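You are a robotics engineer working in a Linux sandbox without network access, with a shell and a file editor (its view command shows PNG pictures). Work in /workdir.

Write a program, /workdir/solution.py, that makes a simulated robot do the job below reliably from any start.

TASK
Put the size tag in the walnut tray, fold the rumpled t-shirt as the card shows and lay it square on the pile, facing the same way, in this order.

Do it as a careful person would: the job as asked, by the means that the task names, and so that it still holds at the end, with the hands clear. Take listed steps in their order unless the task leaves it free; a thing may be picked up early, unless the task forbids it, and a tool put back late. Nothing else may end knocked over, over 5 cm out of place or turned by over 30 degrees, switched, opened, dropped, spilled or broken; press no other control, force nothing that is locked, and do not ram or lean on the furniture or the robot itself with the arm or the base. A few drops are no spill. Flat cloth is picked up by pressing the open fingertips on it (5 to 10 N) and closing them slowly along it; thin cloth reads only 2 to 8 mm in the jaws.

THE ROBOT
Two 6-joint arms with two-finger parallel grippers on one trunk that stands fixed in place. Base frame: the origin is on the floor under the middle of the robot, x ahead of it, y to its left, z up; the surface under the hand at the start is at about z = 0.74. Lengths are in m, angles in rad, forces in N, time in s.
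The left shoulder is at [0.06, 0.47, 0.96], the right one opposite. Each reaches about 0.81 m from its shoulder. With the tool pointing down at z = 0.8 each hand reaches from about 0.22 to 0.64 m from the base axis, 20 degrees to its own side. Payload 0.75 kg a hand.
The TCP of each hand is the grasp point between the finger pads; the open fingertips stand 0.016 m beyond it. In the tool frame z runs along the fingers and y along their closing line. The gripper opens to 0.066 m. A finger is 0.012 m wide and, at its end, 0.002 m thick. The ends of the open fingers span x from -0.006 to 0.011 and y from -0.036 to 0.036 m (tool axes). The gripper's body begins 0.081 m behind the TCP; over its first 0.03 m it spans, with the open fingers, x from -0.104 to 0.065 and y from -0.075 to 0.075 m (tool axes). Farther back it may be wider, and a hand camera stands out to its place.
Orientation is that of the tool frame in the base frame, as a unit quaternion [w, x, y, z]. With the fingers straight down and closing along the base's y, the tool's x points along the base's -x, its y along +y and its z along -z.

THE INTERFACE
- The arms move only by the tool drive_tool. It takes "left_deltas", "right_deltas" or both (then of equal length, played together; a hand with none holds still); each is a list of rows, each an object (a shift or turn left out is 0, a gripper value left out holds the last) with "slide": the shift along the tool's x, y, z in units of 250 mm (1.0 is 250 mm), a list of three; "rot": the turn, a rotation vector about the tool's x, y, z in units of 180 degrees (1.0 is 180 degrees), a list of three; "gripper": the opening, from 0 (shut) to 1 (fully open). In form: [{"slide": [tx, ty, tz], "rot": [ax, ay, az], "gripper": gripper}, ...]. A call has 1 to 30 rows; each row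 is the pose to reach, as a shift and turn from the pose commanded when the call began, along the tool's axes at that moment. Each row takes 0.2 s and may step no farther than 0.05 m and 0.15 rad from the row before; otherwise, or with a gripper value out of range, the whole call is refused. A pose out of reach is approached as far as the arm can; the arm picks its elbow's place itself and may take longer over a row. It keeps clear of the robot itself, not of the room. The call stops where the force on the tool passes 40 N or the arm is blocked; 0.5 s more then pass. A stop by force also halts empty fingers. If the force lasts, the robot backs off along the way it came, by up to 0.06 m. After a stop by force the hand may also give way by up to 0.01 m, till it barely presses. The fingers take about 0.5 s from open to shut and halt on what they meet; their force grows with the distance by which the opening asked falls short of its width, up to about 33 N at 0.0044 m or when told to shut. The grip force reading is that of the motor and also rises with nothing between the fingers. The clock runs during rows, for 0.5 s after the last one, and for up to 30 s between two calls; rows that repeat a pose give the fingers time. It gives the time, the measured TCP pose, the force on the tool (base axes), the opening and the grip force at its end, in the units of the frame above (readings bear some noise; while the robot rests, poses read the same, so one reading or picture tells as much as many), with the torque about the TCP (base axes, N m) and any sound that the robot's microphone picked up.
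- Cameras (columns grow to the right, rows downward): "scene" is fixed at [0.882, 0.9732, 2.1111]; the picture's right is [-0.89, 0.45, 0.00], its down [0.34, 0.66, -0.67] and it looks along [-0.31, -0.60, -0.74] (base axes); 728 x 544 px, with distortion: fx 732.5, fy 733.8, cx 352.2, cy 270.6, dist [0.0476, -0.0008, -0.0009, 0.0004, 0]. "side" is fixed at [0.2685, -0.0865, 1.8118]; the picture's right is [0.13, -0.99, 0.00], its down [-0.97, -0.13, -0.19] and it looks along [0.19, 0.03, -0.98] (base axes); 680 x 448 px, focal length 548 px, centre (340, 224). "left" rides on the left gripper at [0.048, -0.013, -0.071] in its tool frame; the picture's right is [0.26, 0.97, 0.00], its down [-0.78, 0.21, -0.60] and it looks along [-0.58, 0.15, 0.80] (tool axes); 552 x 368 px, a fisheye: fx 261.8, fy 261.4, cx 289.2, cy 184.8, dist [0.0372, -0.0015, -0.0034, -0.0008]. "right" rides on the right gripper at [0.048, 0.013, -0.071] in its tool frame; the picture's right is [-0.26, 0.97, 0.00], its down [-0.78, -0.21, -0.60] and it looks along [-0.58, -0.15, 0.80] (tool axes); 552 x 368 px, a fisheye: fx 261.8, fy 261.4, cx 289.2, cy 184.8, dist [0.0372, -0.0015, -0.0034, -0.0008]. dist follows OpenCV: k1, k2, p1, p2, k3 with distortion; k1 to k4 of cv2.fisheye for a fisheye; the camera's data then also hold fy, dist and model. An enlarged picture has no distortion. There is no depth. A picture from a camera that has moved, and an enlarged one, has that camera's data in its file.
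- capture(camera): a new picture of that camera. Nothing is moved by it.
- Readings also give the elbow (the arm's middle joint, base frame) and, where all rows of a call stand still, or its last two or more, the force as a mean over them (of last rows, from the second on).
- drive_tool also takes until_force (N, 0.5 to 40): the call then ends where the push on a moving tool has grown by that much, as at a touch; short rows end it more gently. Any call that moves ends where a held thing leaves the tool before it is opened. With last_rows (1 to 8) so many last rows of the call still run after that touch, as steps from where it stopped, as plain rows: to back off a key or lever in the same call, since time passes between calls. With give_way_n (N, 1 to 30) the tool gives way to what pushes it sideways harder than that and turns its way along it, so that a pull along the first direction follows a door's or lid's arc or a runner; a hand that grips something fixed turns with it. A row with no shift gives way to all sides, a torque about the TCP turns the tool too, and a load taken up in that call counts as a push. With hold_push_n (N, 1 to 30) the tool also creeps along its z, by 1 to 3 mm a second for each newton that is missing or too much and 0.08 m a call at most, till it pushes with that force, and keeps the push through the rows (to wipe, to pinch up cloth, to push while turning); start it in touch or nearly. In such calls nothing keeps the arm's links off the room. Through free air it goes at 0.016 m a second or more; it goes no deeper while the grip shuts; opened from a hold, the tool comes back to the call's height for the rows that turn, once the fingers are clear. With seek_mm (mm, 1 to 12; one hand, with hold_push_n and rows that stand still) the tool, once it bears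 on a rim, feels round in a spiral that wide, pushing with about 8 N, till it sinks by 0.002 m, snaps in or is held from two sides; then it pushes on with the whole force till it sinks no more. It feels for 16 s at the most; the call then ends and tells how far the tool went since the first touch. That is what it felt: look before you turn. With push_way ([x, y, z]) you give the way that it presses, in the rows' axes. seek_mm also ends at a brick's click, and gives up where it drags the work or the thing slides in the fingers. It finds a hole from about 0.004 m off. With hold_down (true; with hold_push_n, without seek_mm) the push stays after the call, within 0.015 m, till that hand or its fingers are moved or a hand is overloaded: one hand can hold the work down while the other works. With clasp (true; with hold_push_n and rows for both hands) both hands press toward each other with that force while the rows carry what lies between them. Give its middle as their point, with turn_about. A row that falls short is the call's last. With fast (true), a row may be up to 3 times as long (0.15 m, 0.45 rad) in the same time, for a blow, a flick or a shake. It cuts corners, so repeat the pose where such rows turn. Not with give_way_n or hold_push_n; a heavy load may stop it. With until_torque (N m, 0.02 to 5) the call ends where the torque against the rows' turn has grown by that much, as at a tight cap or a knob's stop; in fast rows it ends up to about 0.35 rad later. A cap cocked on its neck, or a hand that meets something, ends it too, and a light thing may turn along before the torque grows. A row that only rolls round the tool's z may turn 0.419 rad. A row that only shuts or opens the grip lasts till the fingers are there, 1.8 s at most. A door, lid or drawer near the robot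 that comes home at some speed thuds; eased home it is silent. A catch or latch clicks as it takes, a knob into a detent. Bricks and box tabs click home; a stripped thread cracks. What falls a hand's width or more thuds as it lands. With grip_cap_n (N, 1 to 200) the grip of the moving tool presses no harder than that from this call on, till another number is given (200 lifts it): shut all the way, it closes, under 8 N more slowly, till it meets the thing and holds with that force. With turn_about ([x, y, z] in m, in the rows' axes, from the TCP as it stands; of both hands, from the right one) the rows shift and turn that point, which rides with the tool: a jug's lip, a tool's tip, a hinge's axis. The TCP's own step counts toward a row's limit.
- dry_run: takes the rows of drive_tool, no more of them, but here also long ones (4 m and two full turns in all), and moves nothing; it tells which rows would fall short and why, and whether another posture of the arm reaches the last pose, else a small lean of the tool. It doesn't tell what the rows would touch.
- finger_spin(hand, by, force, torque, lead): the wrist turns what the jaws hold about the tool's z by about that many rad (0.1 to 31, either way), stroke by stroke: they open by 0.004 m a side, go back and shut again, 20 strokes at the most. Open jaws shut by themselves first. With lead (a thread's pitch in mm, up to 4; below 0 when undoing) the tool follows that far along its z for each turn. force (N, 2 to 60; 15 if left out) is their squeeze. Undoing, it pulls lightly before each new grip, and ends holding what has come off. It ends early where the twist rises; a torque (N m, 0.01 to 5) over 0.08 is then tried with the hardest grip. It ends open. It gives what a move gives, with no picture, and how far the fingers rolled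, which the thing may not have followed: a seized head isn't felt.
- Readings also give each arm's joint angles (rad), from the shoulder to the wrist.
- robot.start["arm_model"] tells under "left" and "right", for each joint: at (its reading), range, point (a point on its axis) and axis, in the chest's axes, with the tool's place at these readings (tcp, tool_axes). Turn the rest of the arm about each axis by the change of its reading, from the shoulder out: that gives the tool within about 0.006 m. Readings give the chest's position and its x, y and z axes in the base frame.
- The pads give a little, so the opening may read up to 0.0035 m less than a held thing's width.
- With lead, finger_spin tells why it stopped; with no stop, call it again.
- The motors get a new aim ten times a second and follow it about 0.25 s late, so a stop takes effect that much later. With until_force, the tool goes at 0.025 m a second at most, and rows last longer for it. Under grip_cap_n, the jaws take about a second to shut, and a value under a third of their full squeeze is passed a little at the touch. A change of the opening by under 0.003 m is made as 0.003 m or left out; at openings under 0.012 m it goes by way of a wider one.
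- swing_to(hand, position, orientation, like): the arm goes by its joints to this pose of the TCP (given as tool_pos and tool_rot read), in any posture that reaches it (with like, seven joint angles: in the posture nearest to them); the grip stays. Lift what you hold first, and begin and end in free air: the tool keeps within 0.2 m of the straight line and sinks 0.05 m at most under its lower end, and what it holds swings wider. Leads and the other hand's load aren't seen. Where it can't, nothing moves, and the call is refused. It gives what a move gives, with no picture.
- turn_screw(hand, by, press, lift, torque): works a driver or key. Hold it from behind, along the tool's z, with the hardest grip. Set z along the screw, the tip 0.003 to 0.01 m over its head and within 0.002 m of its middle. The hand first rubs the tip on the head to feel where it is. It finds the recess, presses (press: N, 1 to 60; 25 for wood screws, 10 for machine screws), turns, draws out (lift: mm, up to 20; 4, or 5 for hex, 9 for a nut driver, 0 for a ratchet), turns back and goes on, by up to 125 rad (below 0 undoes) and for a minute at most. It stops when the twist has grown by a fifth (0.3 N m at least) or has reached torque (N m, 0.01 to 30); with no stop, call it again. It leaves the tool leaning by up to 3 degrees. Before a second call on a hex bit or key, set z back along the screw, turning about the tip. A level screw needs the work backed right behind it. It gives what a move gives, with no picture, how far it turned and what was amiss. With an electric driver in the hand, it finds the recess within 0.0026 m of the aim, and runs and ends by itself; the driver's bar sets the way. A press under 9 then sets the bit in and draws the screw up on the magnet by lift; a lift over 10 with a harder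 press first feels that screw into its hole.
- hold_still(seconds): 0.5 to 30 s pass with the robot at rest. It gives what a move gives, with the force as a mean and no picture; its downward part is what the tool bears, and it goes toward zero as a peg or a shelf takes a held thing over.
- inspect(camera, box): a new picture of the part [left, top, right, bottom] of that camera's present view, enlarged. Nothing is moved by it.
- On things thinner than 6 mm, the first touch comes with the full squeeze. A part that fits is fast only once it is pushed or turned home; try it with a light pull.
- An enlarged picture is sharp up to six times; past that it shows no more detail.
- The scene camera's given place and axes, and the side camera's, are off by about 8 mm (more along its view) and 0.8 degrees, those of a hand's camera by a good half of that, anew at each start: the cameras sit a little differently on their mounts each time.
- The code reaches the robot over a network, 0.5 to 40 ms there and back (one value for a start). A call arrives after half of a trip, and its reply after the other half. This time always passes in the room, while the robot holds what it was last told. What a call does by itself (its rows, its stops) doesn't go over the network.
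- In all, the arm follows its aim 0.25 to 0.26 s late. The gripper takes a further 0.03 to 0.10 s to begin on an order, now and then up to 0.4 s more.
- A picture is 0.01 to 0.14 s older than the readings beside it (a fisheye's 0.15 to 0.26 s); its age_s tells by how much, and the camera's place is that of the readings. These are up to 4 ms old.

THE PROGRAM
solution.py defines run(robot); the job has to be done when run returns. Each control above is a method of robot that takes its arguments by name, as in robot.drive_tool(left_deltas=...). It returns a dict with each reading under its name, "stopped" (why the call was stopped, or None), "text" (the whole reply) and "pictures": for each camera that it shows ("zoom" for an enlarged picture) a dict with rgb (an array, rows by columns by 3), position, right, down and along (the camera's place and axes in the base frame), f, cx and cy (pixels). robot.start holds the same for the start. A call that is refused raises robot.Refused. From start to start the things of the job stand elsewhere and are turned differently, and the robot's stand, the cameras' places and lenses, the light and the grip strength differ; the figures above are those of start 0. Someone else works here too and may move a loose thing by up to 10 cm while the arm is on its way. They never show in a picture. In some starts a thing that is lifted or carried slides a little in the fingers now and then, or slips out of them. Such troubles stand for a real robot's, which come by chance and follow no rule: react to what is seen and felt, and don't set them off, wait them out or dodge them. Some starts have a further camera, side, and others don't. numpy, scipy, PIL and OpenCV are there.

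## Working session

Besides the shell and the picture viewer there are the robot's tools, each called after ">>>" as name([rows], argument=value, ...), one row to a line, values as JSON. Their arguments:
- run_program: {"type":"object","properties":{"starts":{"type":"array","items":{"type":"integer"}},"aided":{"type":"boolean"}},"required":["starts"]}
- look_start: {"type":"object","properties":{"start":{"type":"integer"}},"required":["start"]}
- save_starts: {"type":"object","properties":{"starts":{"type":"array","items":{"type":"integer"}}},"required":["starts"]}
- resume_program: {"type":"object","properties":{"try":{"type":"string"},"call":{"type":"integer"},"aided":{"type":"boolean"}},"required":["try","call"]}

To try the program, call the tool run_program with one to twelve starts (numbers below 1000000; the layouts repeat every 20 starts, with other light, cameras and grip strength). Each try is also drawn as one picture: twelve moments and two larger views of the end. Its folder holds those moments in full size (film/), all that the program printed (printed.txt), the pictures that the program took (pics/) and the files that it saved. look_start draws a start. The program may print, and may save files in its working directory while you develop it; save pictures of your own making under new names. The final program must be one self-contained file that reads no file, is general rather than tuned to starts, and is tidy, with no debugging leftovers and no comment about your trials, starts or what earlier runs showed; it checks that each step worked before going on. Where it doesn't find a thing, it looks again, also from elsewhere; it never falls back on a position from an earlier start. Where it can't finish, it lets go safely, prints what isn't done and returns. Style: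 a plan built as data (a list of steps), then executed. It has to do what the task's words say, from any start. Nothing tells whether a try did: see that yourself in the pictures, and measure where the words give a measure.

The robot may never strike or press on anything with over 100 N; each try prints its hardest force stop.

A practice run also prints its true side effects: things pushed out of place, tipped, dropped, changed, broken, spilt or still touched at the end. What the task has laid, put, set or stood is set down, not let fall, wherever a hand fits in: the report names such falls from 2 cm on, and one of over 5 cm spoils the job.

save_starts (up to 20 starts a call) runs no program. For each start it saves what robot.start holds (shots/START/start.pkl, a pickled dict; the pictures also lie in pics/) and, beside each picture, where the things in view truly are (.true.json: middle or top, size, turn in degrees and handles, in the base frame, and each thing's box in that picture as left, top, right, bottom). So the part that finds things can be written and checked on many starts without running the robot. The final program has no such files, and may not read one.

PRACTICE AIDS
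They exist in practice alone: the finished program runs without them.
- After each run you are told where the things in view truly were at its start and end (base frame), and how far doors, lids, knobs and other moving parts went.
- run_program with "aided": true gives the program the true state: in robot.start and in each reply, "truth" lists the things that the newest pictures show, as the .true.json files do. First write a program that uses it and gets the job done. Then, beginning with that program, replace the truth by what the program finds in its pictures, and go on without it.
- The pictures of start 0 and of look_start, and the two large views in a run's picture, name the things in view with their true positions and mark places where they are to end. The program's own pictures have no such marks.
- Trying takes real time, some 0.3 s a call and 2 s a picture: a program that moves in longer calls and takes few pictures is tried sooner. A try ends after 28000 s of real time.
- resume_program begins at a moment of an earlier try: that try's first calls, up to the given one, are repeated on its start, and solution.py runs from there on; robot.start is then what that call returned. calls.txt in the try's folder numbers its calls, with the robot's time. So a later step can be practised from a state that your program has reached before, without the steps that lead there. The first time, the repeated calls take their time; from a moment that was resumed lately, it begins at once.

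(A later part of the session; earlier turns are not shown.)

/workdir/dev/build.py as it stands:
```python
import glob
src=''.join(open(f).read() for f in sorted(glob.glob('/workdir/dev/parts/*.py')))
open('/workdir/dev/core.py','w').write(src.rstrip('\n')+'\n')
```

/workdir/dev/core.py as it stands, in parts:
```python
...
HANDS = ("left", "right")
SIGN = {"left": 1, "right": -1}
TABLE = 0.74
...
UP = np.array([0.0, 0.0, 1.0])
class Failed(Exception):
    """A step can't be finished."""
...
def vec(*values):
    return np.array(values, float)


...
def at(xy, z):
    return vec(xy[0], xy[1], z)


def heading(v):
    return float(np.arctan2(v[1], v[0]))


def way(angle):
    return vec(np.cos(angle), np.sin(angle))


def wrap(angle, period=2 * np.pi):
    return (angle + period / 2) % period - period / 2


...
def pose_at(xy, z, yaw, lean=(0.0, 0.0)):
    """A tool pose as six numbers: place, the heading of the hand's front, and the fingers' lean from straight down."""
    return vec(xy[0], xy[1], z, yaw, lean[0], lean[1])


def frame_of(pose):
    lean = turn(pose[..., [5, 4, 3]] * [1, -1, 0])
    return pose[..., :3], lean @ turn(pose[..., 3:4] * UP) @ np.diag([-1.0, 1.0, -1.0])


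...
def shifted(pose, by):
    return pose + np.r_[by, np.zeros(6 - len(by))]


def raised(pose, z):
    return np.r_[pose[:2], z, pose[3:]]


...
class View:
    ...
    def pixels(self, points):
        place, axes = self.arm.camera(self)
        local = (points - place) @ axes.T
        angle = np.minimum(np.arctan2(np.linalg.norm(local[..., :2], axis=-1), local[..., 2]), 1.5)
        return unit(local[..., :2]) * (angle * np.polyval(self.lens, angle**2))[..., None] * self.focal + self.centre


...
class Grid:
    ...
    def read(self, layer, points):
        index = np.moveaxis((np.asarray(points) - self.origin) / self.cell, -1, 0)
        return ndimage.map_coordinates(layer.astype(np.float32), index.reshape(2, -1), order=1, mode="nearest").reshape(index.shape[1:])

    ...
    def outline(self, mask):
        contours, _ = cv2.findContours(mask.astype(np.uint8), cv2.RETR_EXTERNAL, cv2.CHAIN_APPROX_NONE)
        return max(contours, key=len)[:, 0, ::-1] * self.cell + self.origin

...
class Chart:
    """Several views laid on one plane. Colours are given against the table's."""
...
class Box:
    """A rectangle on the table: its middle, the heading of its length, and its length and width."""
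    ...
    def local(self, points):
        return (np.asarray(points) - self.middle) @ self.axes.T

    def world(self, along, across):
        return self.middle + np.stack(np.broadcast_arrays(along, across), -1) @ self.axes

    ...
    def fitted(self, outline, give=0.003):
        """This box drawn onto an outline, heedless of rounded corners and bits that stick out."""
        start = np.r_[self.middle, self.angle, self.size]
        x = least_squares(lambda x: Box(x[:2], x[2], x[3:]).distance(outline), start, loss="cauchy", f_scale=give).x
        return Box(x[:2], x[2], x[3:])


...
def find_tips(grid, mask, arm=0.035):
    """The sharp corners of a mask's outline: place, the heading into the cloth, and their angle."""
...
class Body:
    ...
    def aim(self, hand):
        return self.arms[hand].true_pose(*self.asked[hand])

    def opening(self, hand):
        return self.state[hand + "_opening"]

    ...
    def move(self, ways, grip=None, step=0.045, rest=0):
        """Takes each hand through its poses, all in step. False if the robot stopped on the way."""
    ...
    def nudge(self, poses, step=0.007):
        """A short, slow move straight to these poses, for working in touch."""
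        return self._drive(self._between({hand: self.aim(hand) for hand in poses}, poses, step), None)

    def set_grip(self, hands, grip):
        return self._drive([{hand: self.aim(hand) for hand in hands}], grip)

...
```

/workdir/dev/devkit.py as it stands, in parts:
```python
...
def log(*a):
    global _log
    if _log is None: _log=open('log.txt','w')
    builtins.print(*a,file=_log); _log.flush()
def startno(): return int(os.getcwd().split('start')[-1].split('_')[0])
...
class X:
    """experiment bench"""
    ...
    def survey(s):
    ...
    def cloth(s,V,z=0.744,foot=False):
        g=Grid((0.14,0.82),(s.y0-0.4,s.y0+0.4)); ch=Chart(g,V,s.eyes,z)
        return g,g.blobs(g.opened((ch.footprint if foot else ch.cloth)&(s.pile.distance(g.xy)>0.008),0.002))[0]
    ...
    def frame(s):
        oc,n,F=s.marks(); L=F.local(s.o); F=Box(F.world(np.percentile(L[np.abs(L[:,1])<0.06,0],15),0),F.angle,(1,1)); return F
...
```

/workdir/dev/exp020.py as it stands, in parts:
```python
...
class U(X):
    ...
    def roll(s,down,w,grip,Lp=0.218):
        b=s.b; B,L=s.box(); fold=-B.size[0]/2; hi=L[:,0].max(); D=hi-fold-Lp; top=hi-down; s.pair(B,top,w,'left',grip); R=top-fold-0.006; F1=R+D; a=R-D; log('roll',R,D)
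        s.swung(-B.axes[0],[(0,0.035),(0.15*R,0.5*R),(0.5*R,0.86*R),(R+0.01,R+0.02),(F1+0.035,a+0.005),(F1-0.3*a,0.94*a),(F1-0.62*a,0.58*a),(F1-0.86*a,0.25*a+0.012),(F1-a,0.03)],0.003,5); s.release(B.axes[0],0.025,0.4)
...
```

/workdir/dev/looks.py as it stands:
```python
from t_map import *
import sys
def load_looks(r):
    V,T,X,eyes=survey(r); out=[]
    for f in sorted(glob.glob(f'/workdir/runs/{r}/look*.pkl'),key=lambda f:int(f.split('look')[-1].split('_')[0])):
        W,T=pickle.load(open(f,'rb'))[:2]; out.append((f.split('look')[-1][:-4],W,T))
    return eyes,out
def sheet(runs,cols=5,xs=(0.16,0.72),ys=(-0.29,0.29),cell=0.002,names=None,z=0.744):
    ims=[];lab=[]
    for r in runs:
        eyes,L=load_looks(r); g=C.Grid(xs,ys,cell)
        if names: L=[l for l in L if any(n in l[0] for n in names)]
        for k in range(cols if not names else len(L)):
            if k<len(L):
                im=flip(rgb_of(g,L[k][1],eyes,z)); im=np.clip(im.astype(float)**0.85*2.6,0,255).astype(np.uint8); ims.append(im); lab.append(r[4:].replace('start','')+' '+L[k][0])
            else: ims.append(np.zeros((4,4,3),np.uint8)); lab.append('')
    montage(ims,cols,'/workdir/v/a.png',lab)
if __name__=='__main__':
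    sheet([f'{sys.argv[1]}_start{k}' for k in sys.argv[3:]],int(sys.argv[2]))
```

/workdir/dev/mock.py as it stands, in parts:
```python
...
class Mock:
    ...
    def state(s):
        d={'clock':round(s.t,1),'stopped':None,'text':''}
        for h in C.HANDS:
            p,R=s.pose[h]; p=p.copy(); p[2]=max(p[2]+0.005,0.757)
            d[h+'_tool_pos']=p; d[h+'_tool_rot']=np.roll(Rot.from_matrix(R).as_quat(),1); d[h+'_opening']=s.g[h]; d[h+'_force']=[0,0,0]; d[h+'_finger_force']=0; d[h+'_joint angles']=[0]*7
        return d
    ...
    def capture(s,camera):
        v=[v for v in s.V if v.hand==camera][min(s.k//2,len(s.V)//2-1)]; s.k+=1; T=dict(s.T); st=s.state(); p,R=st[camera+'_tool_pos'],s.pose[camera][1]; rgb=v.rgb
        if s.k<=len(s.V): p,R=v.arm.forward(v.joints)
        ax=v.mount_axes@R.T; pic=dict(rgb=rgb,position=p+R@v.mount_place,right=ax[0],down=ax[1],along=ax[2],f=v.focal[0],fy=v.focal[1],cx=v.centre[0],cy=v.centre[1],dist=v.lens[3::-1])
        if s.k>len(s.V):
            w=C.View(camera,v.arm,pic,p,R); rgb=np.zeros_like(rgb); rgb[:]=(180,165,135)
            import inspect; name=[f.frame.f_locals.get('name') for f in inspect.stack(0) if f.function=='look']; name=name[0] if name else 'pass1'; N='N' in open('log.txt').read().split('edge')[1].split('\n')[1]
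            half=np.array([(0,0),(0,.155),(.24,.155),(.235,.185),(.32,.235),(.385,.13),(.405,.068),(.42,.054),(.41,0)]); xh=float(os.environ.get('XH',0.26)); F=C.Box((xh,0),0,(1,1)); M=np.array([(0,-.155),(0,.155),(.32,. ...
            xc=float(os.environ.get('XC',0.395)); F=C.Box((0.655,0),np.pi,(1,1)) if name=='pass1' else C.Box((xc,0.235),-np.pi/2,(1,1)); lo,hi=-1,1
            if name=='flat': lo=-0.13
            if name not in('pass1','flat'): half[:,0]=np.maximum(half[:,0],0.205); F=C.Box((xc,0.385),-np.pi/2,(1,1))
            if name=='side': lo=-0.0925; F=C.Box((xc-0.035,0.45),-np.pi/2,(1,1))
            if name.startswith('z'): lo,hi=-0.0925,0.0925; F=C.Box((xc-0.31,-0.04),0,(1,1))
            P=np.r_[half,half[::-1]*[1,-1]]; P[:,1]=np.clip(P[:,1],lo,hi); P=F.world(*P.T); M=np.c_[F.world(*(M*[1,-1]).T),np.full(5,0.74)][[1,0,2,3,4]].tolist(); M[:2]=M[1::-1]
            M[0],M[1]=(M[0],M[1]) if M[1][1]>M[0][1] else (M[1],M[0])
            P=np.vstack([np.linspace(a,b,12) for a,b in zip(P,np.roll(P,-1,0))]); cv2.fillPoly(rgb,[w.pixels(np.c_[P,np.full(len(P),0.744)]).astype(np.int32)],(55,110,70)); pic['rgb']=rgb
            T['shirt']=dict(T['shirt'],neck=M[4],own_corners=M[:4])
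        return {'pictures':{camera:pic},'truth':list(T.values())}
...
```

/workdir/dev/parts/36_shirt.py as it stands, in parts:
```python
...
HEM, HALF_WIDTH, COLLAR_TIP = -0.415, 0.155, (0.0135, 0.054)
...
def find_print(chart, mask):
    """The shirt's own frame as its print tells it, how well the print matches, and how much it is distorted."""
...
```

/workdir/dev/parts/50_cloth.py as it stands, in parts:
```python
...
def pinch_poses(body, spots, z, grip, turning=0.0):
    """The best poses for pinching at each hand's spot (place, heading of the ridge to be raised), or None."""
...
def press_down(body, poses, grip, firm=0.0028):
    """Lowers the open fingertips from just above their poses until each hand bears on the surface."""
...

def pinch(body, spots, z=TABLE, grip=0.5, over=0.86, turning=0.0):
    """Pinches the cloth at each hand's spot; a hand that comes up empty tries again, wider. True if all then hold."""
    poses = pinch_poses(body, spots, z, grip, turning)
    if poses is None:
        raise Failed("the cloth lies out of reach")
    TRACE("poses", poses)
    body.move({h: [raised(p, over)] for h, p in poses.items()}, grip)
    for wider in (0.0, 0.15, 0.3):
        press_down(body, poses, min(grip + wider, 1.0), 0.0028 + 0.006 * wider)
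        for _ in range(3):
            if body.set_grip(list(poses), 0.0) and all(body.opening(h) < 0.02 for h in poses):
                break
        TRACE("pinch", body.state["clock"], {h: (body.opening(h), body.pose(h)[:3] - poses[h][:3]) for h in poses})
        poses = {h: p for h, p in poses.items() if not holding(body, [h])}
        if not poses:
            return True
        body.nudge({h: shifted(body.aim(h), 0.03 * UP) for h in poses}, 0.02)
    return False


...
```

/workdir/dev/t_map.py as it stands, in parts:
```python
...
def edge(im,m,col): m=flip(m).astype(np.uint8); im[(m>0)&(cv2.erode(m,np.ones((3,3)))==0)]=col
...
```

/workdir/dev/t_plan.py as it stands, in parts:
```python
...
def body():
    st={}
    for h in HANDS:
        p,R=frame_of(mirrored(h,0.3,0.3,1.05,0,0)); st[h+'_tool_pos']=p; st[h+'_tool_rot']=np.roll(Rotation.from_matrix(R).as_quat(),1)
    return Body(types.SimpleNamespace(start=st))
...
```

```bash
cd /workdir/dev; cp parts/50_cloth.py old_50_cloth.py; python3 - <<'E'
s=open('parts/50_cloth.py').read()
head=s[:s.index('def pinch(body')]
head+='''def pinch(body, spots, z=TABLE, grip=0.5, turning=0.0, least=0.0007):
    """Pinches the cloth at each hand's spot; a hand that gets less than least tries again, wider. True if all then hold."""
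    poses = pinch_poses(body, spots, z, grip, turning)
    if poses is None:
        raise Failed("the cloth lies out of reach")
    TRACE("poses", poses)
    body.move({h: [raised(p, z + 0.13)] for h, p in poses.items()}, grip)
    for attempt in range(3):
        press_down(body, poses, min(grip + 0.12 * attempt, 1.0), 0.0028 + 0.0006 * attempt)
        for _ in range(3):
            if body.set_grip(list(poses), 0.0) and all(body.opening(h) < 0.02 for h in poses):
                break
        TRACE("pinch", body.state["clock"], {h: (body.opening(h), body.pose(h)[:3] - poses[h][:3]) for h in poses})
        poses = {h: p for h, p in poses.items() if body.opening(h) < least}
        if not poses or attempt == 2:
            break
        body.set_grip(list(poses), grip)
        body.nudge({h: shifted(body.aim(h), 0.03 * UP) for h in poses}, 0.02)
    return holding(body, spots)


def lay_course(length, room=1.0, drag=0.025, low=0.02):
    """Distances from the end and heights that lay hanging cloth out flat behind the hands."""
    course = [(0.95 * length + drag, length + 0.045), (0.86 * length + drag, length - 0.015), (0.66 * length + 0.7 * drag, 0.62 * length + 0.01)]
    course += [(0.29 * length, 0.19 * length + 0.012), (0.146 * length, low + 0.017), (0, low)]
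    return [(-min(back, room), up) for back, up in course]


def drape(body, end, line, toward, course, z=TABLE, span=None, stretch=0.005):
    """Lifts the edge that both hands hold, turns it to the heading line (right hand to left) and takes it through a course."""
    held = {h: body.pose(h)[:2] for h in HANDS}
    start, first = heading(held["left"] - held["right"]), (held["left"] + held["right"]) / 2
    turning, half = wrap(line - start), np.linalg.norm(held["left"] - held["right"]) / 2
    span = half + stretch if span is None else span / 2
    top, height = (first + end + course[0][0] * toward) / 2, z + course[0][1] + 0.015 - TABLE
    lift, lay = {}, {}
    for hand in HANDS:
        pose, side = body.aim(hand), SIGN[hand]
        bearing = body.arms[hand].bearing(end + side * span * way(line))
        yaw = bearing + np.clip(pose[3] + turning - bearing, -2.3, 2.3)
        lift[hand] = [shifted(pose, 0.055 * UP)]
        for part, go, rise in ((0.0, 0.2, 0.55), (0.25, 0.6, 0.9), (1.0, 1.0, 1.0)):
            xy = first + go * (top - first) + side * (half + go * (span - half)) * way(start + part * turning)
            lift[hand].append(pose_at(xy, TABLE + rise * height, pose[3] + part * (yaw - pose[3]), (1 - go) * pose[4:]))
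        lay[hand] = [pose_at(end + out * toward + side * span * way(line), z + up, yaw) for out, up in course]
    done = body.move({h: lift[h] + lay[h] for h in HANDS}, step=0.04)
    TRACE("draped", done, [body.opening(h) for h in HANDS], {h: body.pose(h) - lay[h][-1] for h in HANDS})
    return done


def holding(body, hands):
    return all(body.opening(h) > 0.0007 for h in hands)


def let_go(body, hands, grip=0.45, wipe=None):
    """Opens, strokes the pinched ridge flat by wipe, and draws back along the fingers."""
    body.set_grip(hands, grip)
    ways = {}
    if wipe is not None:
        body.move({h: [shifted(body.aim(h), at(wipe, 0.003))] for h in hands}, step=0.02)
    for hand in hands:
        back = shifted(body.aim(hand), -0.03 * frame_of(body.aim(hand))[1][:, 2])
        ways[hand] = [back, shifted(back, 0.08 * UP)]
    body.move(ways)


def TRACE(*a):
    pass


'''
open('parts/50_cloth.py','w').write(head)
s=open('parts/36_shirt.py').read().rstrip('\n')+'''


class Shirt:
    """The shirt as it lies just now. Its frame is None unless the print shows."""

    def __init__(self, chart, mask):
        self.grid, self.mask, self.outline = chart.grid, mask, chart.grid.outline(mask)
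        frame, self.match, self.distortion = find_print(chart, mask)
        self.frame = frame if self.match > 0.65 else None

    def extent(self, across):
        """From where to where the cloth reaches along the line at this distance from the middle."""
        along = np.arange(-0.5, 0.1, 0.001)
        along = along[self.grid.read(self.mask, self.frame.world(along, across)) > 0.5]
        if len(along) == 0:
            raise Failed("the shirt is not spread")
        return along[0], along[-1]

    def lower_edge(self, width=0.09):
        """The hem or fold across from the collar: its place, its slope, and how far it strays from straight."""
        across = np.linspace(-width, width, 19)
        along = np.array([self.extent(a)[0] for a in across])
        slope, place = np.polyfit(across, along, 1)
        return place, slope, np.abs(along - slope * across - place).max()

    def collar_tip(self, side):
        points, usual = self.frame.local(self.outline), vec(COLLAR_TIP[0], side * COLLAR_TIP[1])
        near = points[np.linalg.norm(points - usual, axis=1) < 0.025]
        return near[np.argmax(near @ (1, 0.2 * side))] if len(near) else usual

    def shoulder(self, side, across):
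        """A spot just inside the shoulder's edge."""
        tip = self.collar_tip(side)
        across = tip[1] + side * (across - COLLAR_TIP[1])
        return self.frame.world(min(self.extent(across)[1], tip[0] - 0.012) - 0.018, across)


'''
open('parts/36_shirt.py','w').write(s)
E
python3 build.py
cat > ../solution.py <<'E'
import sys; sys.path.insert(0,'/workdir/dev')
from devkit import *
class U(X):
    def look(s,name,z=0.744):
        X.look(s,name,z=z); s.S=S=Shirt(Chart(s.g,s.V,s.eyes,z),s.m); F=S.frame
        log('print',round(S.match,2),round(S.distortion,2),F and (F.middle,round(np.degrees(F.angle),1),np.round(S.lower_edge(0.07),4)))
    def far(s,y):
        if not s.card: return 0.69
        f=s.card.world(-0.1,np.array([-1,1])*max(s.card.size[1],0.43)/2)
        return min(0.69,*(np.interp(v,f[:,1],f[:,0])-0.02 for v in (y-0.15,y+0.15)))
    def p1(s):
        g,m=s.cloth(s.V,foot=True); tips=find_tips(g,m)
        l,r=max(((l,r) for l in tips for r in tips if l[0][1]-r[0][1]>0.08),key=lambda p:p[0][0][1]-p[1][0][1]-1.5*(p[0][0][0]+p[1][0][0])-0.05*(p[0][2]+p[1][2]))
        pinch(s.b,{h:(t[0]+0.012*way(t[1]),t[1]) for h,t in zip(HANDS,(l,r))},grip=0.55)
        x=min(max(0.655,s.edge+0.4),s.far(s.y0)); log('hem at',x)
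        drape(s.b,vec(x,s.y0),np.pi/2,vec(1,0),lay_course(0.39,x-0.245),span=0.31); let_go(s.b,HANDS)
    def shoulders(s,P):
        S=s.S; F=S.frame; sp={h:(S.shoulder(-SIGN[h],P['ws']),F.angle+np.pi/2) for h in HANDS}; log('shoulders',{h:F.local(p[0]) for h,p in sp.items()})
        pinch(s.b,sp,grip=0.45); far=min(s.far(s.y0),0.68); x=max(0.25,far-0.39); d=np.linalg.norm(sp['left'][0]-sp['right'][0])
        drape(s.b,vec(x,s.y0),np.pi/2,vec(-1,0),lay_course(0.385,far-x),span=max(d+0.008,2*(P['ws']-0.002))); let_go(s.b,HANDS,0.35,vec(-0.025,0))
    def mid(s,P):
        S=s.S; F=S.frame; place,slope,stray=S.lower_edge(); w=P['w']; u=-P['Lm']
        if abs(place-HEM)<0.02 and stray<0.008: u+=(place-HEM)/2; slope*=0.6
        else: slope=0
        log('mid',u,slope); pinch(s.b,{h:(F.world(u-SIGN[h]*w*slope,-SIGN[h]*w),F.angle+np.pi/2) for h in HANDS},grip=P['gm'])
        drape(s.b,vec(max(0.27,s.edge+0.01)+0.2,s.y0),np.pi/2,vec(1,0),lay_course(0.21,drag=0.02)); let_go(s.b,HANDS,0.35,vec(0.025,0))
    def line(s,w,grip,turning):
        S=s.S; F=S.frame; place,slope,_=S.lower_edge(); a=F.angle-0.5*slope; top=min(-0.034,0.42+2*place-0.018,S.extent(w)[1]-0.016); low=S.extent(w-np.sign(w)*0.004)[0]+0.018
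        G=Box(F.world(-0.11,0),a,(0,0)); c,p=G.world(top+0.11,w),G.world(low+0.11,w); log('line',w,top,low,c,p)
        pinch(s.b,{'right':(c,a),'left':(p,a)},grip=grip,turning=turning,least=0.004); return top,low
    def side(s,P):
        top,low=s.line(-P['f'],P['g'],1.57); xn=max(0.285,s.edge+0.035)
        drape(s.b,vec(xn,0.04+(top-low)/2),np.pi/2,vec(-1,0),lay_course(0.3,min(s.far(0.1),0.64)-xn,0.03,0.024),stretch=0.004); let_go(s.b,HANDS,0.4,vec(-0.025,0))
    def zlay(s,c,P,w,turning):
        top,low=s.line(w,P['g'],turning); W=P['W']; d=0.02; h=P['h']
        course=[(0.13+d,0.36),(0.115+d,0.31),(0.055+d,0.255),(0.03,0.225),(-0.01,h),(0.02,h-0.005),(0.08,h-0.055),(0.128,0.066),(W,P['low'])]
        drape(s.b,vec(*c),np.pi,vec(0,1),[(a-W,u) for a,u in course],stretch=0.004); log('end',s.b.pose('left')[:2],s.b.pose('right')[:2]); let_go(s.b,HANDS,0.4,vec(0,P['wipe']))
    def box(s):
        B=Box(s.g.xy[s.m].mean(0),0,(0.21,0.19)).fitted(s.o); L=B.local(s.o); log('box',B.middle,round(np.degrees(B.angle),1),B.size,L.min(0),L.max(0),'neck',B.local(s.S.frame.middle)); return B
@guarded
def run(r):
    K=startno(); x=U(r); x.survey(); x.y0={11:0.04,2:0.07,7:0.02,8:-0.01,1:0.06}.get(K%20,0.0)
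    base=dict(sh=1,ws=0.105,Lm=0.205,w=0.13,gm=0.42,f=0.1,g=0.72,W=0.17,h=0.175,low=0.028,wipe=0.012,w2=0.087)
    P=dict(base,**{13:{},33:dict(sh=0),53:dict(ws=0.12,g=0.85),11:dict(ws=0.12,wipe=0.025),31:dict(sh=0,g=0.85),8:dict(w=0.11),28:dict(sh=0,wipe=0.0),9:dict(g=0.85,low=0.033,wipe=0.025),29:dict(ws=0.12,w=0.14),7:dict(ws=0.09,wipe=0.0),27:dict(sh=0,w=0.11),1:dict(gm=0.55)}[K]); log(P)
    x.p1(); x.look('pass1')
    if P['sh']: x.shoulders(P); x.look('shoulders')
    x.mid(P); x.look('half',0.747); x.side(P); x.y0=0.08; x.look('side',0.747); c=(max(0.39,x.edge+0.135),0.04+0.04*(K%20 in(11,1)))
    x.zlay(c,P,P['w2'],1.57); x.y0=-0.03; x.look('z1',0.752); B=x.box()
    x.zlay(c,dict(P,wipe=0.025 if P['wipe']<0.02 else 0.012),x.S.frame.local(B.world(0,B.size[1]/2))[1]-0.012,0); x.look('z2',0.752); x.box()
E
python3 - <<'E'
s=open('mock.py').read()
a=s.index("            half=np.array"); b=s.index("            T['shirt']=dict(T['shirt']")
s=s[:a]+'''            half=np.array([(-.415,0),(-.415,.155),(-.17,.155),(-.175,.185),(-.09,.235),(-.025,.13),(-.003,.068),(.0135,.054),(0,0)]); xc=float(os.environ.get('XC',0.26)); F=C.Box((xc,0.0),np.pi,(1,1)); lo,hi=-1,1
            if name not in('pass1','shoulders'): half[:,0]=np.maximum(half[:,0],-0.215); F=C.Box((xc+0.02,0),np.pi,(1,1))
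            if name=='side': lo=-0.1; F=C.Box((xc+0.1,0.0),-np.pi/2,(1,1))
            if name.startswith('z'): lo,hi=-0.0925,0.0925; F=C.Box((xc+0.24,-0.04),0,(1,1))
            P=np.r_[half,half[::-1]*[1,-1]]; P[:,1]=np.clip(P[:,1],lo,hi); P=F.world(*P.T); M=[[*F.middle,0.74]]*5
            def fill(P,col):
                P=np.vstack([np.linspace(a,b,12) for a,b in zip(P,np.roll(P,-1,0))]); cv2.fillPoly(rgb,[(8*w.pixels(np.c_[P,np.full(len(P),0.744)])).astype(np.int32)],col,shift=3)
            fill(P,(55,110,70))
            for a,b,c,d,_ in C.PRINT: fill(F.world(np.array([a,b,b,a]),np.array([c,c,d,d])),(230,225,200))
            pic['rgb']=rgb
'''+s[b:]
open('mock.py','w').write(s)
E
python3 mock.py 021_start13 13 3500 | cut -c1-220; XC=0.31 python3 mock.py 021_start9 9 500 | cut -c1-220;  XC=0.24 python3 mock.py 021_start8 8 500 | cut -c1-220
```

```text
calls 122 t 181.59999999999997
1,  0.0001, -0.003 ]), 0.004, [0, 0, 0])}
pinch 122.7 {'left': (0.003, array([ 0.0001,  0.0001, -0.003 ])), 'right': (0.003, array([-0.    ,  0.    ,  0.0009]))}
press {'left': (array([-0.   , -0.   , -0.002]), 0.0, [0, 0, 0]), 'right': (array([-0.    ,  0.    ,  0.0009]), 0.0029, [0, 0, 0])}
press {'left': (array([ 0.0001,  0.    , -0.0031]), 0.0029, [0, 0, 0]), 'right': (array([-0.    ,  0.    ,  0.0009]), 0.004, [0, 0, 0])}
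press {'left': (array([ 0.0001,  0.0001, -0.003 ]), 0.004, [0, 0, 0]), 'right': (array([-0.    ,  0.    ,  0.0008]), 0.004, [0, 0, 0])}
press {'right': (array([-0.    ,  0.    ,  0.0008]), 0.004, [0, 0, 0])}
pinch 129.1 {'left': (0.003, array([ 0.0001,  0.0001, -0.003 ])), 'right': (0.003, array([-0.    ,  0.    ,  0.0008]))}
draped True [0.003, 0.003] {'left': array([ 0.  ,  0.  ,  0.  , -0.  ,  0.42,  0.  ]), 'right': array([ 0.  , -0.  ,  0.  ,  0.  ,  0.12,  0.36])}
end [0.2993 0.04  ] [0.4807 0.04  ]
== z1 t 148.6 own [[np.float64(0.5), np.float64(-0.04), 0.74], [np.float64(0.5), np.float64(-0.04), 0.74], [np.float64(0.5), np.float64(-0.04), 0.74], [np.float64(0.5), np.float64(-0.04), 0.74]] neck [np.float64(0.5), np
print 0.94 0.1 (array([ 0.5016, -0.0422]), np.float64(-0.1), array([-0.2143,  0.0054,  0.0018]))
box [ 0.3972 -0.0417] -0.3 [0.2187 0.1885] [-0.1113 -0.0949] [0.1171 0.0958] neck [0.1044 0.0001]
line 0.08255213090521463 -0.034 -0.19599999999999976 [0.4679 0.0403] [0.3059 0.0408]
poses {'left': array([ 0.3046,  0.0408,  0.7564, -3.1506,  0.08  , -0.0007]), 'right': array([0.4619, 0.0385, 0.7571, 0.2965, 0.3825, 0.1169])}
press {'left': (array([0.    , 0.    , 0.0001]), 0.0021, [0, 0, 0]), 'right': (array([ 0.    , -0.    ,  0.0009]), 0.0029, [0, 0, 0])}
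press {'left': (array([0.0001, 0.0001, 0.0001]), 0.004, [0, 0, 0])}
pinch 155.3 {'left': (0.003, array([0.0001, 0.0001, 0.0001])), 'right': (0.003, array([ 0.    , -0.    ,  0.0009]))}
press {'left': (array([0.    , 0.    , 0.0001]), 0.0021, [0, 0, 0]), 'right': (array([ 0.    , -0.    ,  0.0009]), 0.0029, [0, 0, 0])}
press {'left': (array([0.0001, 0.0001, 0.0001]), 0.004, [0, 0, 0]), 'right': (array([ 0.    , -0.    ,  0.0009]), 0.004, [0, 0, 0])}
pinch 160.3 {'left': (0.003, array([0.0001, 0.0001, 0.0001])), 'right': (0.003, array([ 0.    , -0.    ,  0.0009]))}
press {'left': (array([0.    , 0.    , 0.0001]), 0.0021, [0, 0, 0]), 'right': (array([ 0.    , -0.    ,  0.0009]), 0.0029, [0, 0, 0])}
press {'left': (array([0.0001, 0.0001, 0.0001]), 0.004, [0, 0, 0]), 'right': (array([ 0.    , -0.    ,  0.0009]), 0.004, [0, 0, 0])}
press {'right': (array([ 0.    , -0.    ,  0.0009]), 0.004, [0, 0, 0])}
press {'right': (array([ 0.    , -0.    ,  0.0009]), 0.004, [0, 0, 0])}
pinch 166.7 {'left': (0.003, array([0.0001, 0.0001, 0.0001])), 'right': (0.003, array([ 0.    , -0.    ,  0.0009]))}
draped True [0.003, 0.003] {'left': array([ 0.,  0.,  0., -0.,  0.,  0.]), 'right': array([-0.  ,  0.  , -0.  ,  0.  ,  0.24,  0.24])}
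end [0.3074 0.04  ] [0.4726 0.04  ]
== z2 t 181.6 own [[np.float64(0.5), np.float64(-0.04), 0.74], [np.float64(0.5), np.float64(-0.04), 0.74], [np.float64(0.5), np.float64(-0.04), 0.74], [np.float64(0.5), np.float64(-0.04), 0.74]] neck [np.float64(0.5), np
print 0.94 0.1 (array([ 0.5016, -0.0422]), np.float64(-0.1), array([-0.2143,  0.0054,  0.0018]))
box [ 0.3972 -0.0417] -0.3 [0.2187 0.1885] [-0.1113 -0.0949] [0.1171 0.0958] neck [0.1044 0.0001]
real 21

calls 119 t 181.49999999999997
0.3408 0.04  ] [0.5084 0.04  ]
== z2 t 181.5 own [[np.float64(0.55), np.float64(-0.04), 0.74], [np.float64(0.55), np.float64(-0.04), 0.74], [np.float64(0.55), np.float64(-0.04), 0.74], [np.float64(0.55), np.float64(-0.04), 0.74]] neck [np.float64(0.55
print 0.94 0.1 (array([ 0.5484, -0.0399]), np.float64(-0.1), array([-0.215, -0.   ,  0.   ]))
box [ 0.4435 -0.0395] 0.1 [0.219  0.1874] [-0.1096 -0.0947] [0.1166 0.0956] neck [ 0.105  -0.0006]
real 19

calls 120 t 182.59999999999994
067 0.04  ] [0.4733 0.04  ]
== z2 t 182.6 own [[np.float64(0.48), np.float64(-0.04), 0.74], [np.float64(0.48), np.float64(-0.04), 0.74], [np.float64(0.48), np.float64(-0.04), 0.74], [np.float64(0.48), np.float64(-0.04), 0.74]] neck [np.float64(0.48
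print 0.94 0.11 (array([ 0.4806, -0.0402]), np.float64(0.2), array([-0.2145,  0.0002,  0.0015]))
box [ 0.3757 -0.0402] 0.0 [0.2186 0.1882] [-0.1098 -0.0958] [0.1163 0.0943] neck [ 0.1049 -0.0001]
real 20
```

>>> run_program(starts=[13,33,53,11,31,8,28,9,29,7,27,1], aided=true)

```text
start 13: the program ran to its end; ended at 197 s after 115 calls; force stops 0; side effects: none; picture: runs/022_start13/film.png
truly, at the start (base frame, m): size tag middle [0.394, -0.37, 0.791], turned -67.0 degrees; walnut tray top [0.341, 0.335, 0.745], turned -58.0 degrees; rumpled green t-shirt middle [0.482, 0.085, 0.773], its own corners (two of the hem, then the upper outer ends) [[0.461, -0.008, 0.742], [0.379, 0.149, 0.745], [0.454, 0.147, 0.741], [0.493, 0.066, 0.741]], the middle of its top edge [0.476, 0.152, 0.742], 18% lying open; folded green t-shirt middle [0.419, -0.367, 0.771], turned -72.0 degrees; walnut tray middle [0.341, 0.335, 0.751], turned -58.0 degrees; folded green t-shirt middle [0.428, -0.357, 0.75], turned -74.0 degrees
truly, at the end (base frame, m): size tag middle [0.394, -0.37, 0.791], turned -67.0 degrees; walnut tray top [0.341, 0.335, 0.745], turned -58.0 degrees; rumpled green t-shirt middle [0.397, -0.017, 0.756], its own corners (two of the hem, then the upper outer ends) [[0.453, 0.058, 0.745], [0.417, -0.025, 0.743], [0.397, -0.029, 0.741], [0.45, -0.015, 0.746]], the middle of its top edge [0.529, -0.015, 0.742], 34% lying open; folded green t-shirt middle [0.419, -0.367, 0.771], turned -72.0 degrees; folded green t-shirt middle [0.428, -0.357, 0.75], turned -74.0 degrees; walnut tray middle [0.341, 0.335, 0.751], turned -58.0 degrees

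start 33: the program ran to its end; ended at 162 s after 96 calls; force stops 0; side effects: none; picture: runs/022_start33/film.png
truly, at the start (base frame, m): size tag middle [0.394, -0.37, 0.791], turned -67.0 degrees; walnut tray top [0.341, 0.335, 0.745], turned -58.0 degrees; rumpled green t-shirt middle [0.482, 0.085, 0.773], its own corners (two of the hem, then the upper outer ends) [[0.461, -0.008, 0.742], [0.379, 0.149, 0.745], [0.454, 0.147, 0.741], [0.493, 0.066, 0.741]], the middle of its top edge [0.476, 0.152, 0.742], 18% lying open; walnut tray middle [0.341, 0.335, 0.751], turned -58.0 degrees; folded green t-shirt middle [0.419, -0.367, 0.771], turned -72.0 degrees; folded green t-shirt middle [0.428, -0.357, 0.75], turned -74.0 degrees
truly, at the end (base frame, m): size tag middle [0.394, -0.37, 0.791], turned -67.0 degrees; walnut tray top [0.341, 0.335, 0.745], turned -58.0 degrees; rumpled green t-shirt middle [0.405, -0.021, 0.753], its own corners (two of the hem, then the upper outer ends) [[0.465, 0.002, 0.746], [0.462, -0.044, 0.748], [0.397, -0.012, 0.741], [0.45, -0.025, 0.75]], the middle of its top edge [0.533, -0.023, 0.743], 32% lying open; folded green t-shirt middle [0.419, -0.367, 0.771], turned -72.0 degrees; folded green t-shirt middle [0.428, -0.357, 0.75], turned -74.0 degrees; walnut tray middle [0.341, 0.335, 0.751], turned -58.0 degrees
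CRASH

start 53: the program ran to its end; ended at 214 s after 124 calls; force stops 0; side effects: none; picture: runs/022_start53/film.png
truly, at the start (base frame, m): size tag middle [0.394, -0.37, 0.791], turned -67.0 degrees; walnut tray top [0.34, 0.335, 0.745], turned -58.0 degrees; rumpled green t-shirt middle [0.482, 0.085, 0.773], its own corners (two of the hem, then the upper outer ends) [[0.461, -0.007, 0.742], [0.379, 0.149, 0.745], [0.454, 0.147, 0.741], [0.493, 0.066, 0.741]], the middle of its top edge [0.476, 0.152, 0.742], 18% lying open; walnut tray middle [0.34, 0.335, 0.751], turned -58.0 degrees; folded green t-shirt middle [0.419, -0.367, 0.771], turned -72.0 degrees; folded green t-shirt middle [0.428, -0.356, 0.75], turned -74.0 degrees
truly, at the end (base frame, m): size tag middle [0.394, -0.37, 0.791], turned -67.0 degrees; walnut tray top [0.34, 0.335, 0.745], turned -58.0 degrees; rumpled green t-shirt middle [0.391, -0.029, 0.757], its own corners (two of the hem, then the upper outer ends) [[0.308, -0.078, 0.763], [0.351, -0.011, 0.751], [0.428, -0.019, 0.741], [0.478, -0.043, 0.742]], the middle of its top edge [0.547, -0.001, 0.742], 34% lying open; folded green t-shirt middle [0.419, -0.367, 0.771], turned -72.0 degrees; folded green t-shirt middle [0.428, -0.356, 0.75], turned -74.0 degrees; walnut tray middle [0.34, 0.335, 0.751], turned -58.0 degrees
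CRASH

start 11: the program ran to its end; ended at 217 s after 115 calls; force stops 0; side effects: none; picture: runs/022_start11/film.png
truly, at the start (base frame, m): size tag middle [0.372, -0.328, 0.791], turned -113.0 degrees; walnut tray top [0.424, 0.411, 0.745], turned -88.0 degrees; rumpled green t-shirt middle [0.397, 0.12, 0.773], its own corners (two of the hem, then the upper outer ends) [[0.319, 0.065, 0.742], [0.363, 0.236, 0.745], [0.417, 0.185, 0.741], [0.392, 0.099, 0.741]], the middle of its top edge [0.436, 0.174, 0.742], 18% lying open; walnut tray middle [0.424, 0.411, 0.751], turned -88.0 degrees; folded green t-shirt middle [0.391, -0.344, 0.771], turned -117.0 degrees; folded green t-shirt middle [0.4, -0.34, 0.75], turned -120.0 degrees
truly, at the end (base frame, m): size tag middle [0.372, -0.328, 0.791], turned -113.0 degrees; walnut tray top [0.424, 0.411, 0.745], turned -88.0 degrees; rumpled green t-shirt middle [0.396, 0.016, 0.752], its own corners (two of the hem, then the upper outer ends) [[0.49, 0.045, 0.742], [0.498, -0.004, 0.744], [0.389, 0.027, 0.741], [0.433, -0.02, 0.75]], the middle of its top edge [0.511, 0.022, 0.745], 28% lying open; folded green t-shirt middle [0.391, -0.344, 0.771], turned -117.0 degrees; folded green t-shirt middle [0.4, -0.34, 0.75], turned -120.0 degrees; folding card middle [0.77, 0.012, 0.873], turned -101.0 degrees; walnut tray middle [0.424, 0.411, 0.751], turned -88.0 degrees

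start 31: the program ran to its end; ended at 174 s after 100 calls; force stops 0; side effects: none; picture: runs/022_start31/film.png
truly, at the start (base frame, m): size tag middle [0.372, -0.328, 0.791], turned -113.0 degrees; walnut tray top [0.424, 0.411, 0.745], turned -88.0 degrees; rumpled green t-shirt middle [0.397, 0.12, 0.773], its own corners (two of the hem, then the upper outer ends) [[0.319, 0.065, 0.742], [0.363, 0.236, 0.745], [0.417, 0.185, 0.741], [0.392, 0.099, 0.741]], the middle of its top edge [0.436, 0.174, 0.742], 18% lying open; folded green t-shirt middle [0.391, -0.344, 0.771], turned -117.0 degrees; folded green t-shirt middle [0.4, -0.34, 0.75], turned -120.0 degrees; walnut tray middle [0.424, 0.411, 0.751], turned -88.0 degrees
truly, at the end (base frame, m): size tag middle [0.372, -0.328, 0.791], turned -113.0 degrees; walnut tray top [0.424, 0.411, 0.745], turned -88.0 degrees; rumpled green t-shirt middle [0.396, 0.024, 0.753], its own corners (two of the hem, then the upper outer ends) [[0.507, 0.066, 0.744], [0.481, -0.004, 0.742], [0.37, 0.016, 0.741], [0.433, -0.006, 0.75]], the middle of its top edge [0.518, 0.039, 0.748], 30% lying open; folded green t-shirt middle [0.391, -0.344, 0.771], turned -117.0 degrees; folded green t-shirt middle [0.4, -0.34, 0.75], turned -120.0 degrees; folding card middle [0.769, 0.013, 0.873], turned -101.0 degrees; walnut tray middle [0.424, 0.411, 0.751], turned -88.0 degrees

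start 8: the program ran to its end; ended at 253 s after 140 calls; force stops 0; side effects: none; picture: runs/022_start8/film.png
truly, at the start (base frame, m): size tag middle [0.501, -0.35, 0.791], turned -86.0 degrees; walnut tray top [0.351, 0.353, 0.745], turned -79.0 degrees; rumpled green t-shirt middle [0.443, 0.085, 0.773], its own corners (two of the hem, then the upper outer ends) [[0.364, 0.033, 0.742], [0.412, 0.203, 0.745], [0.465, 0.15, 0.741], [0.437, 0.064, 0.741]], the middle of its top edge [0.484, 0.139, 0.742], 18% lying open; walnut tray middle [0.351, 0.353, 0.751], turned -79.0 degrees; folded green t-shirt middle [0.525, -0.356, 0.771], turned -91.0 degrees; folded green t-shirt middle [0.536, -0.354, 0.75], turned -94.0 degrees; folding card middle [0.743, 0.002, 0.873], turned -81.0 degrees
truly, at the end (base frame, m): size tag middle [0.501, -0.35, 0.791], turned -86.0 degrees; walnut tray top [0.351, 0.353, 0.745], turned -79.0 degrees; rumpled green t-shirt middle [0.395, -0.014, 0.754], its own corners (two of the hem, then the upper outer ends) [[0.481, 0.056, 0.748], [0.447, -0.082, 0.743], [0.373, -0.028, 0.741], [0.426, -0.035, 0.741]], the middle of its top edge [0.521, -0.015, 0.746], 33% lying open; folded green t-shirt middle [0.525, -0.356, 0.771], turned -91.0 degrees; folded green t-shirt middle [0.536, -0.354, 0.75], turned -94.0 degrees; folding card middle [0.743, 0.002, 0.873], turned -81.0 degrees; walnut tray middle [0.351, 0.353, 0.751], turned -79.0 degrees

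start 28: the program ran to its end; ended at 188 s after 105 calls; force stops 0; side effects: none; picture: runs/022_start28/film.png
truly, at the start (base frame, m): size tag middle [0.501, -0.35, 0.791], turned -86.0 degrees; walnut tray top [0.351, 0.353, 0.745], turned -79.0 degrees; rumpled green t-shirt middle [0.443, 0.085, 0.773], its own corners (two of the hem, then the upper outer ends) [[0.364, 0.033, 0.742], [0.412, 0.203, 0.745], [0.465, 0.15, 0.741], [0.437, 0.065, 0.741]], the middle of its top edge [0.484, 0.139, 0.742], 18% lying open; walnut tray middle [0.351, 0.353, 0.751], turned -79.0 degrees; folded green t-shirt middle [0.526, -0.356, 0.771], turned -91.0 degrees; folded green t-shirt middle [0.536, -0.354, 0.75], turned -94.0 degrees
truly, at the end (base frame, m): size tag middle [0.501, -0.35, 0.791], turned -86.0 degrees; walnut tray top [0.351, 0.353, 0.745], turned -79.0 degrees; rumpled green t-shirt middle [0.389, -0.009, 0.753], its own corners (two of the hem, then the upper outer ends) [[0.487, 0.029, 0.749], [0.487, -0.02, 0.742], [0.366, 0.007, 0.741], [0.422, -0.026, 0.743]], the middle of its top edge [0.495, 0.001, 0.749], 28% lying open; folded green t-shirt middle [0.526, -0.356, 0.771], turned -91.0 degrees; folded green t-shirt middle [0.536, -0.354, 0.75], turned -94.0 degrees; folding card middle [0.743, 0.003, 0.873], turned -81.0 degrees; walnut tray middle [0.351, 0.353, 0.751], turned -79.0 degrees

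start 9: the program ran to its end; ended at 85 s after 56 calls; force stops 0; side effects: none; picture: runs/022_start9/film.png
truly, at the start (base frame, m): size tag middle [0.524, -0.396, 0.791], turned -105.0 degrees; walnut tray top [0.559, 0.411, 0.745], turned -56.0 degrees; rumpled green t-shirt middle [0.578, 0.055, 0.773], its own corners (two of the hem, then the upper outer ends) [[0.523, -0.022, 0.742], [0.508, 0.155, 0.745], [0.576, 0.124, 0.741], [0.58, 0.034, 0.741]], the middle of its top edge [0.598, 0.12, 0.742], 18% lying open; folded green t-shirt middle [0.546, -0.409, 0.771], turned -110.0 degrees; folded green t-shirt middle [0.555, -0.406, 0.75], turned -113.0 degrees
truly, at the end (base frame, m): size tag middle [0.524, -0.396, 0.791], turned -105.0 degrees; walnut tray top [0.559, 0.411, 0.745], turned -56.0 degrees; rumpled green t-shirt middle [0.444, 0.001, 0.745], its own corners (two of the hem, then the upper outer ends) [[0.657, -0.156, 0.742], [0.648, 0.143, 0.75], [0.354, 0.232, 0.751], [0.375, -0.128, 0.741]], the middle of its top edge [0.294, 0.007, 0.703], 82% lying open; folded green t-shirt middle [0.546, -0.409, 0.771], turned -110.0 degrees; folded green t-shirt middle [0.555, -0.406, 0.75], turned -113.0 degrees; walnut tray middle [0.559, 0.411, 0.751], turned -56.0 degrees
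CRASH

start 29: the program ran to its end; ended at 89 s after 56 calls; force stops 0; side effects: none; picture: runs/022_start29/film.png
truly, at the start (base frame, m): size tag middle [0.524, -0.396, 0.791], turned -105.0 degrees; walnut tray top [0.559, 0.411, 0.745], turned -56.0 degrees; rumpled green t-shirt middle [0.578, 0.055, 0.773], its own corners (two of the hem, then the upper outer ends) [[0.523, -0.022, 0.742], [0.508, 0.155, 0.745], [0.576, 0.124, 0.741], [0.58, 0.034, 0.741]], the middle of its top edge [0.598, 0.12, 0.742], 18% lying open; walnut tray middle [0.559, 0.411, 0.751], turned -56.0 degrees; folded green t-shirt middle [0.546, -0.409, 0.771], turned -110.0 degrees; folded green t-shirt middle [0.555, -0.406, 0.75], turned -113.0 degrees
truly, at the end (base frame, m): size tag middle [0.524, -0.396, 0.791], turned -105.0 degrees; walnut tray top [0.559, 0.411, 0.745], turned -56.0 degrees; rumpled green t-shirt middle [0.445, 0.001, 0.745], its own corners (two of the hem, then the upper outer ends) [[0.657, -0.137, 0.742], [0.644, 0.151, 0.751], [0.389, 0.131, 0.763], [0.391, -0.207, 0.745]], the middle of its top edge [0.292, 0.004, 0.706], 81% lying open; folded green t-shirt middle [0.546, -0.409, 0.771], turned -110.0 degrees; folded green t-shirt middle [0.555, -0.406, 0.75], turned -113.0 degrees; walnut tray middle [0.559, 0.411, 0.751], turned -56.0 degrees
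CRASH

start 7: the program ran to its end; ended at 189 s after 112 calls; force stops 0; side effects: none; picture: runs/022_start7/film.png
truly, at the start (base frame, m): size tag middle [0.484, -0.407, 0.791], turned -59.0 degrees; walnut tray top [0.416, 0.365, 0.745], turned -57.0 degrees; rumpled green t-shirt middle [0.49, 0.068, 0.773], its own corners (two of the hem, then the upper outer ends) [[0.425, -0.001, 0.742], [0.433, 0.175, 0.745], [0.496, 0.136, 0.741], [0.489, 0.046, 0.741]], the middle of its top edge [0.518, 0.129, 0.742], 18% lying open; folded green t-shirt middle [0.509, -0.4, 0.771], turned -63.0 degrees; folded green t-shirt middle [0.515, -0.396, 0.75], turned -66.0 degrees; walnut tray middle [0.416, 0.365, 0.751], turned -57.0 degrees
truly, at the end (base frame, m): size tag middle [0.484, -0.407, 0.791], turned -59.0 degrees; walnut tray top [0.416, 0.365, 0.745], turned -57.0 degrees; rumpled green t-shirt middle [0.374, -0.026, 0.753], its own corners (two of the hem, then the upper outer ends) [[0.336, -0.087, 0.754], [0.304, 0.03, 0.741], [0.436, 0.015, 0.741], [0.436, -0.073, 0.746]], the middle of its top edge [0.525, -0.013, 0.742], 33% lying open; folded green t-shirt middle [0.509, -0.4, 0.771], turned -63.0 degrees; folded green t-shirt middle [0.515, -0.396, 0.75], turned -66.0 degrees; folding card middle [0.745, 0.013, 0.873], turned -102.0 degrees; walnut tray middle [0.416, 0.365, 0.751], turned -57.0 degrees
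CRASH

start 27: the program ran to its end; ended at 208 s after 115 calls; force stops 0; side effects: none; picture: runs/022_start27/film.png
truly, at the start (base frame, m): size tag middle [0.484, -0.407, 0.791], turned -59.0 degrees; walnut tray top [0.416, 0.365, 0.745], turned -57.0 degrees; rumpled green t-shirt middle [0.49, 0.068, 0.773], its own corners (two of the hem, then the upper outer ends) [[0.425, -0.001, 0.742], [0.433, 0.175, 0.745], [0.496, 0.136, 0.741], [0.489, 0.046, 0.741]], the middle of its top edge [0.518, 0.129, 0.742], 18% lying open; folded green t-shirt middle [0.509, -0.4, 0.771], turned -63.0 degrees; folded green t-shirt middle [0.515, -0.396, 0.75], turned -66.0 degrees; walnut tray middle [0.416, 0.365, 0.751], turned -57.0 degrees; folding card middle [0.745, 0.013, 0.873], turned -102.0 degrees
truly, at the end (base frame, m): size tag middle [0.484, -0.407, 0.791], turned -59.0 degrees; walnut tray top [0.416, 0.365, 0.745], turned -57.0 degrees; rumpled green t-shirt middle [0.38, -0.03, 0.754], its own corners (two of the hem, then the upper outer ends) [[0.47, -0.017, 0.742], [0.456, -0.028, 0.742], [0.374, -0.042, 0.741], [0.435, -0.063, 0.744]], the middle of its top edge [0.489, 0.003, 0.752], 31% lying open; folded green t-shirt middle [0.509, -0.4, 0.771], turned -63.0 degrees; folded green t-shirt middle [0.515, -0.396, 0.75], turned -66.0 degrees; folding card middle [0.746, 0.013, 0.873], turned -102.0 degrees; walnut tray middle [0.416, 0.365, 0.751], turned -57.0 degrees

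start 1: the program ran to its end; ended at 187 s after 103 calls; force stops 1, the hardest at 40 N; side effects: none; picture: runs/022_start1/film.png
truly, at the start (base frame, m): size tag middle [0.428, -0.279, 0.791], turned -91.0 degrees; walnut tray top [0.458, 0.407, 0.745], turned -74.0 degrees; rumpled green t-shirt middle [0.498, 0.158, 0.773], its own corners (two of the hem, then the upper outer ends) [[0.445, 0.079, 0.742], [0.424, 0.255, 0.745], [0.493, 0.226, 0.741], [0.501, 0.136, 0.741]], the middle of its top edge [0.515, 0.223, 0.742], 18% lying open; walnut tray middle [0.458, 0.407, 0.751], turned -74.0 degrees; folded green t-shirt middle [0.452, -0.287, 0.771], turned -95.0 degrees; folded green t-shirt middle [0.462, -0.289, 0.75], turned -98.0 degrees
truly, at the end (base frame, m): size tag middle [0.428, -0.279, 0.791], turned -91.0 degrees; walnut tray top [0.458, 0.407, 0.745], turned -74.0 degrees; rumpled green t-shirt middle [0.401, 0.027, 0.755], its own corners (two of the hem, then the upper outer ends) [[0.51, 0.032, 0.742], [0.5, 0.029, 0.741], [0.396, 0.055, 0.741], [0.437, -0.018, 0.751]], the middle of its top edge [0.507, 0.017, 0.751], 23% lying open; folded green t-shirt middle [0.452, -0.287, 0.771], turned -95.0 degrees; folded green t-shirt middle [0.462, -0.289, 0.75], turned -98.0 degrees; walnut tray middle [0.458, 0.407, 0.751], turned -74.0 degrees
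CRASH
```

```bash
cd /workdir/dev; cp ../solution.py exp022.py; python3 -c "
from looks import *
sheet([f'022_start{k}' for k in (13,33,53,11,31,8)],6,xs=(0.2,0.7),ys=(-0.27,0.3),cell=0.0021)"; cp ../v/a.png ../v/b.png;  python3 -c "
from looks import *
sheet([f'022_start{k}' for k in (28,9,29,7,27,1)],6,xs=(0.2,0.7),ys=(-0.27,0.3),cell=0.0021)"; for k in 33 53 9 29 7 1; do echo "--- $k"; tail -n 3 ../runs/022_start$k/log.txt | cut -c1-200; done
```

```text
--- 33
core.Failed: the shirt is not spread

real 1774
--- 53
core.Failed: the shirt is not spread

real 2068
--- 9
AttributeError: 'NoneType' object has no attribute 'world'

real 596
--- 29
AttributeError: 'NoneType' object has no attribute 'world'

real 671
--- 7
core.Failed: the shirt is not spread

real 2007
--- 1
core.Failed: the shirt is not spread

real 1875
```

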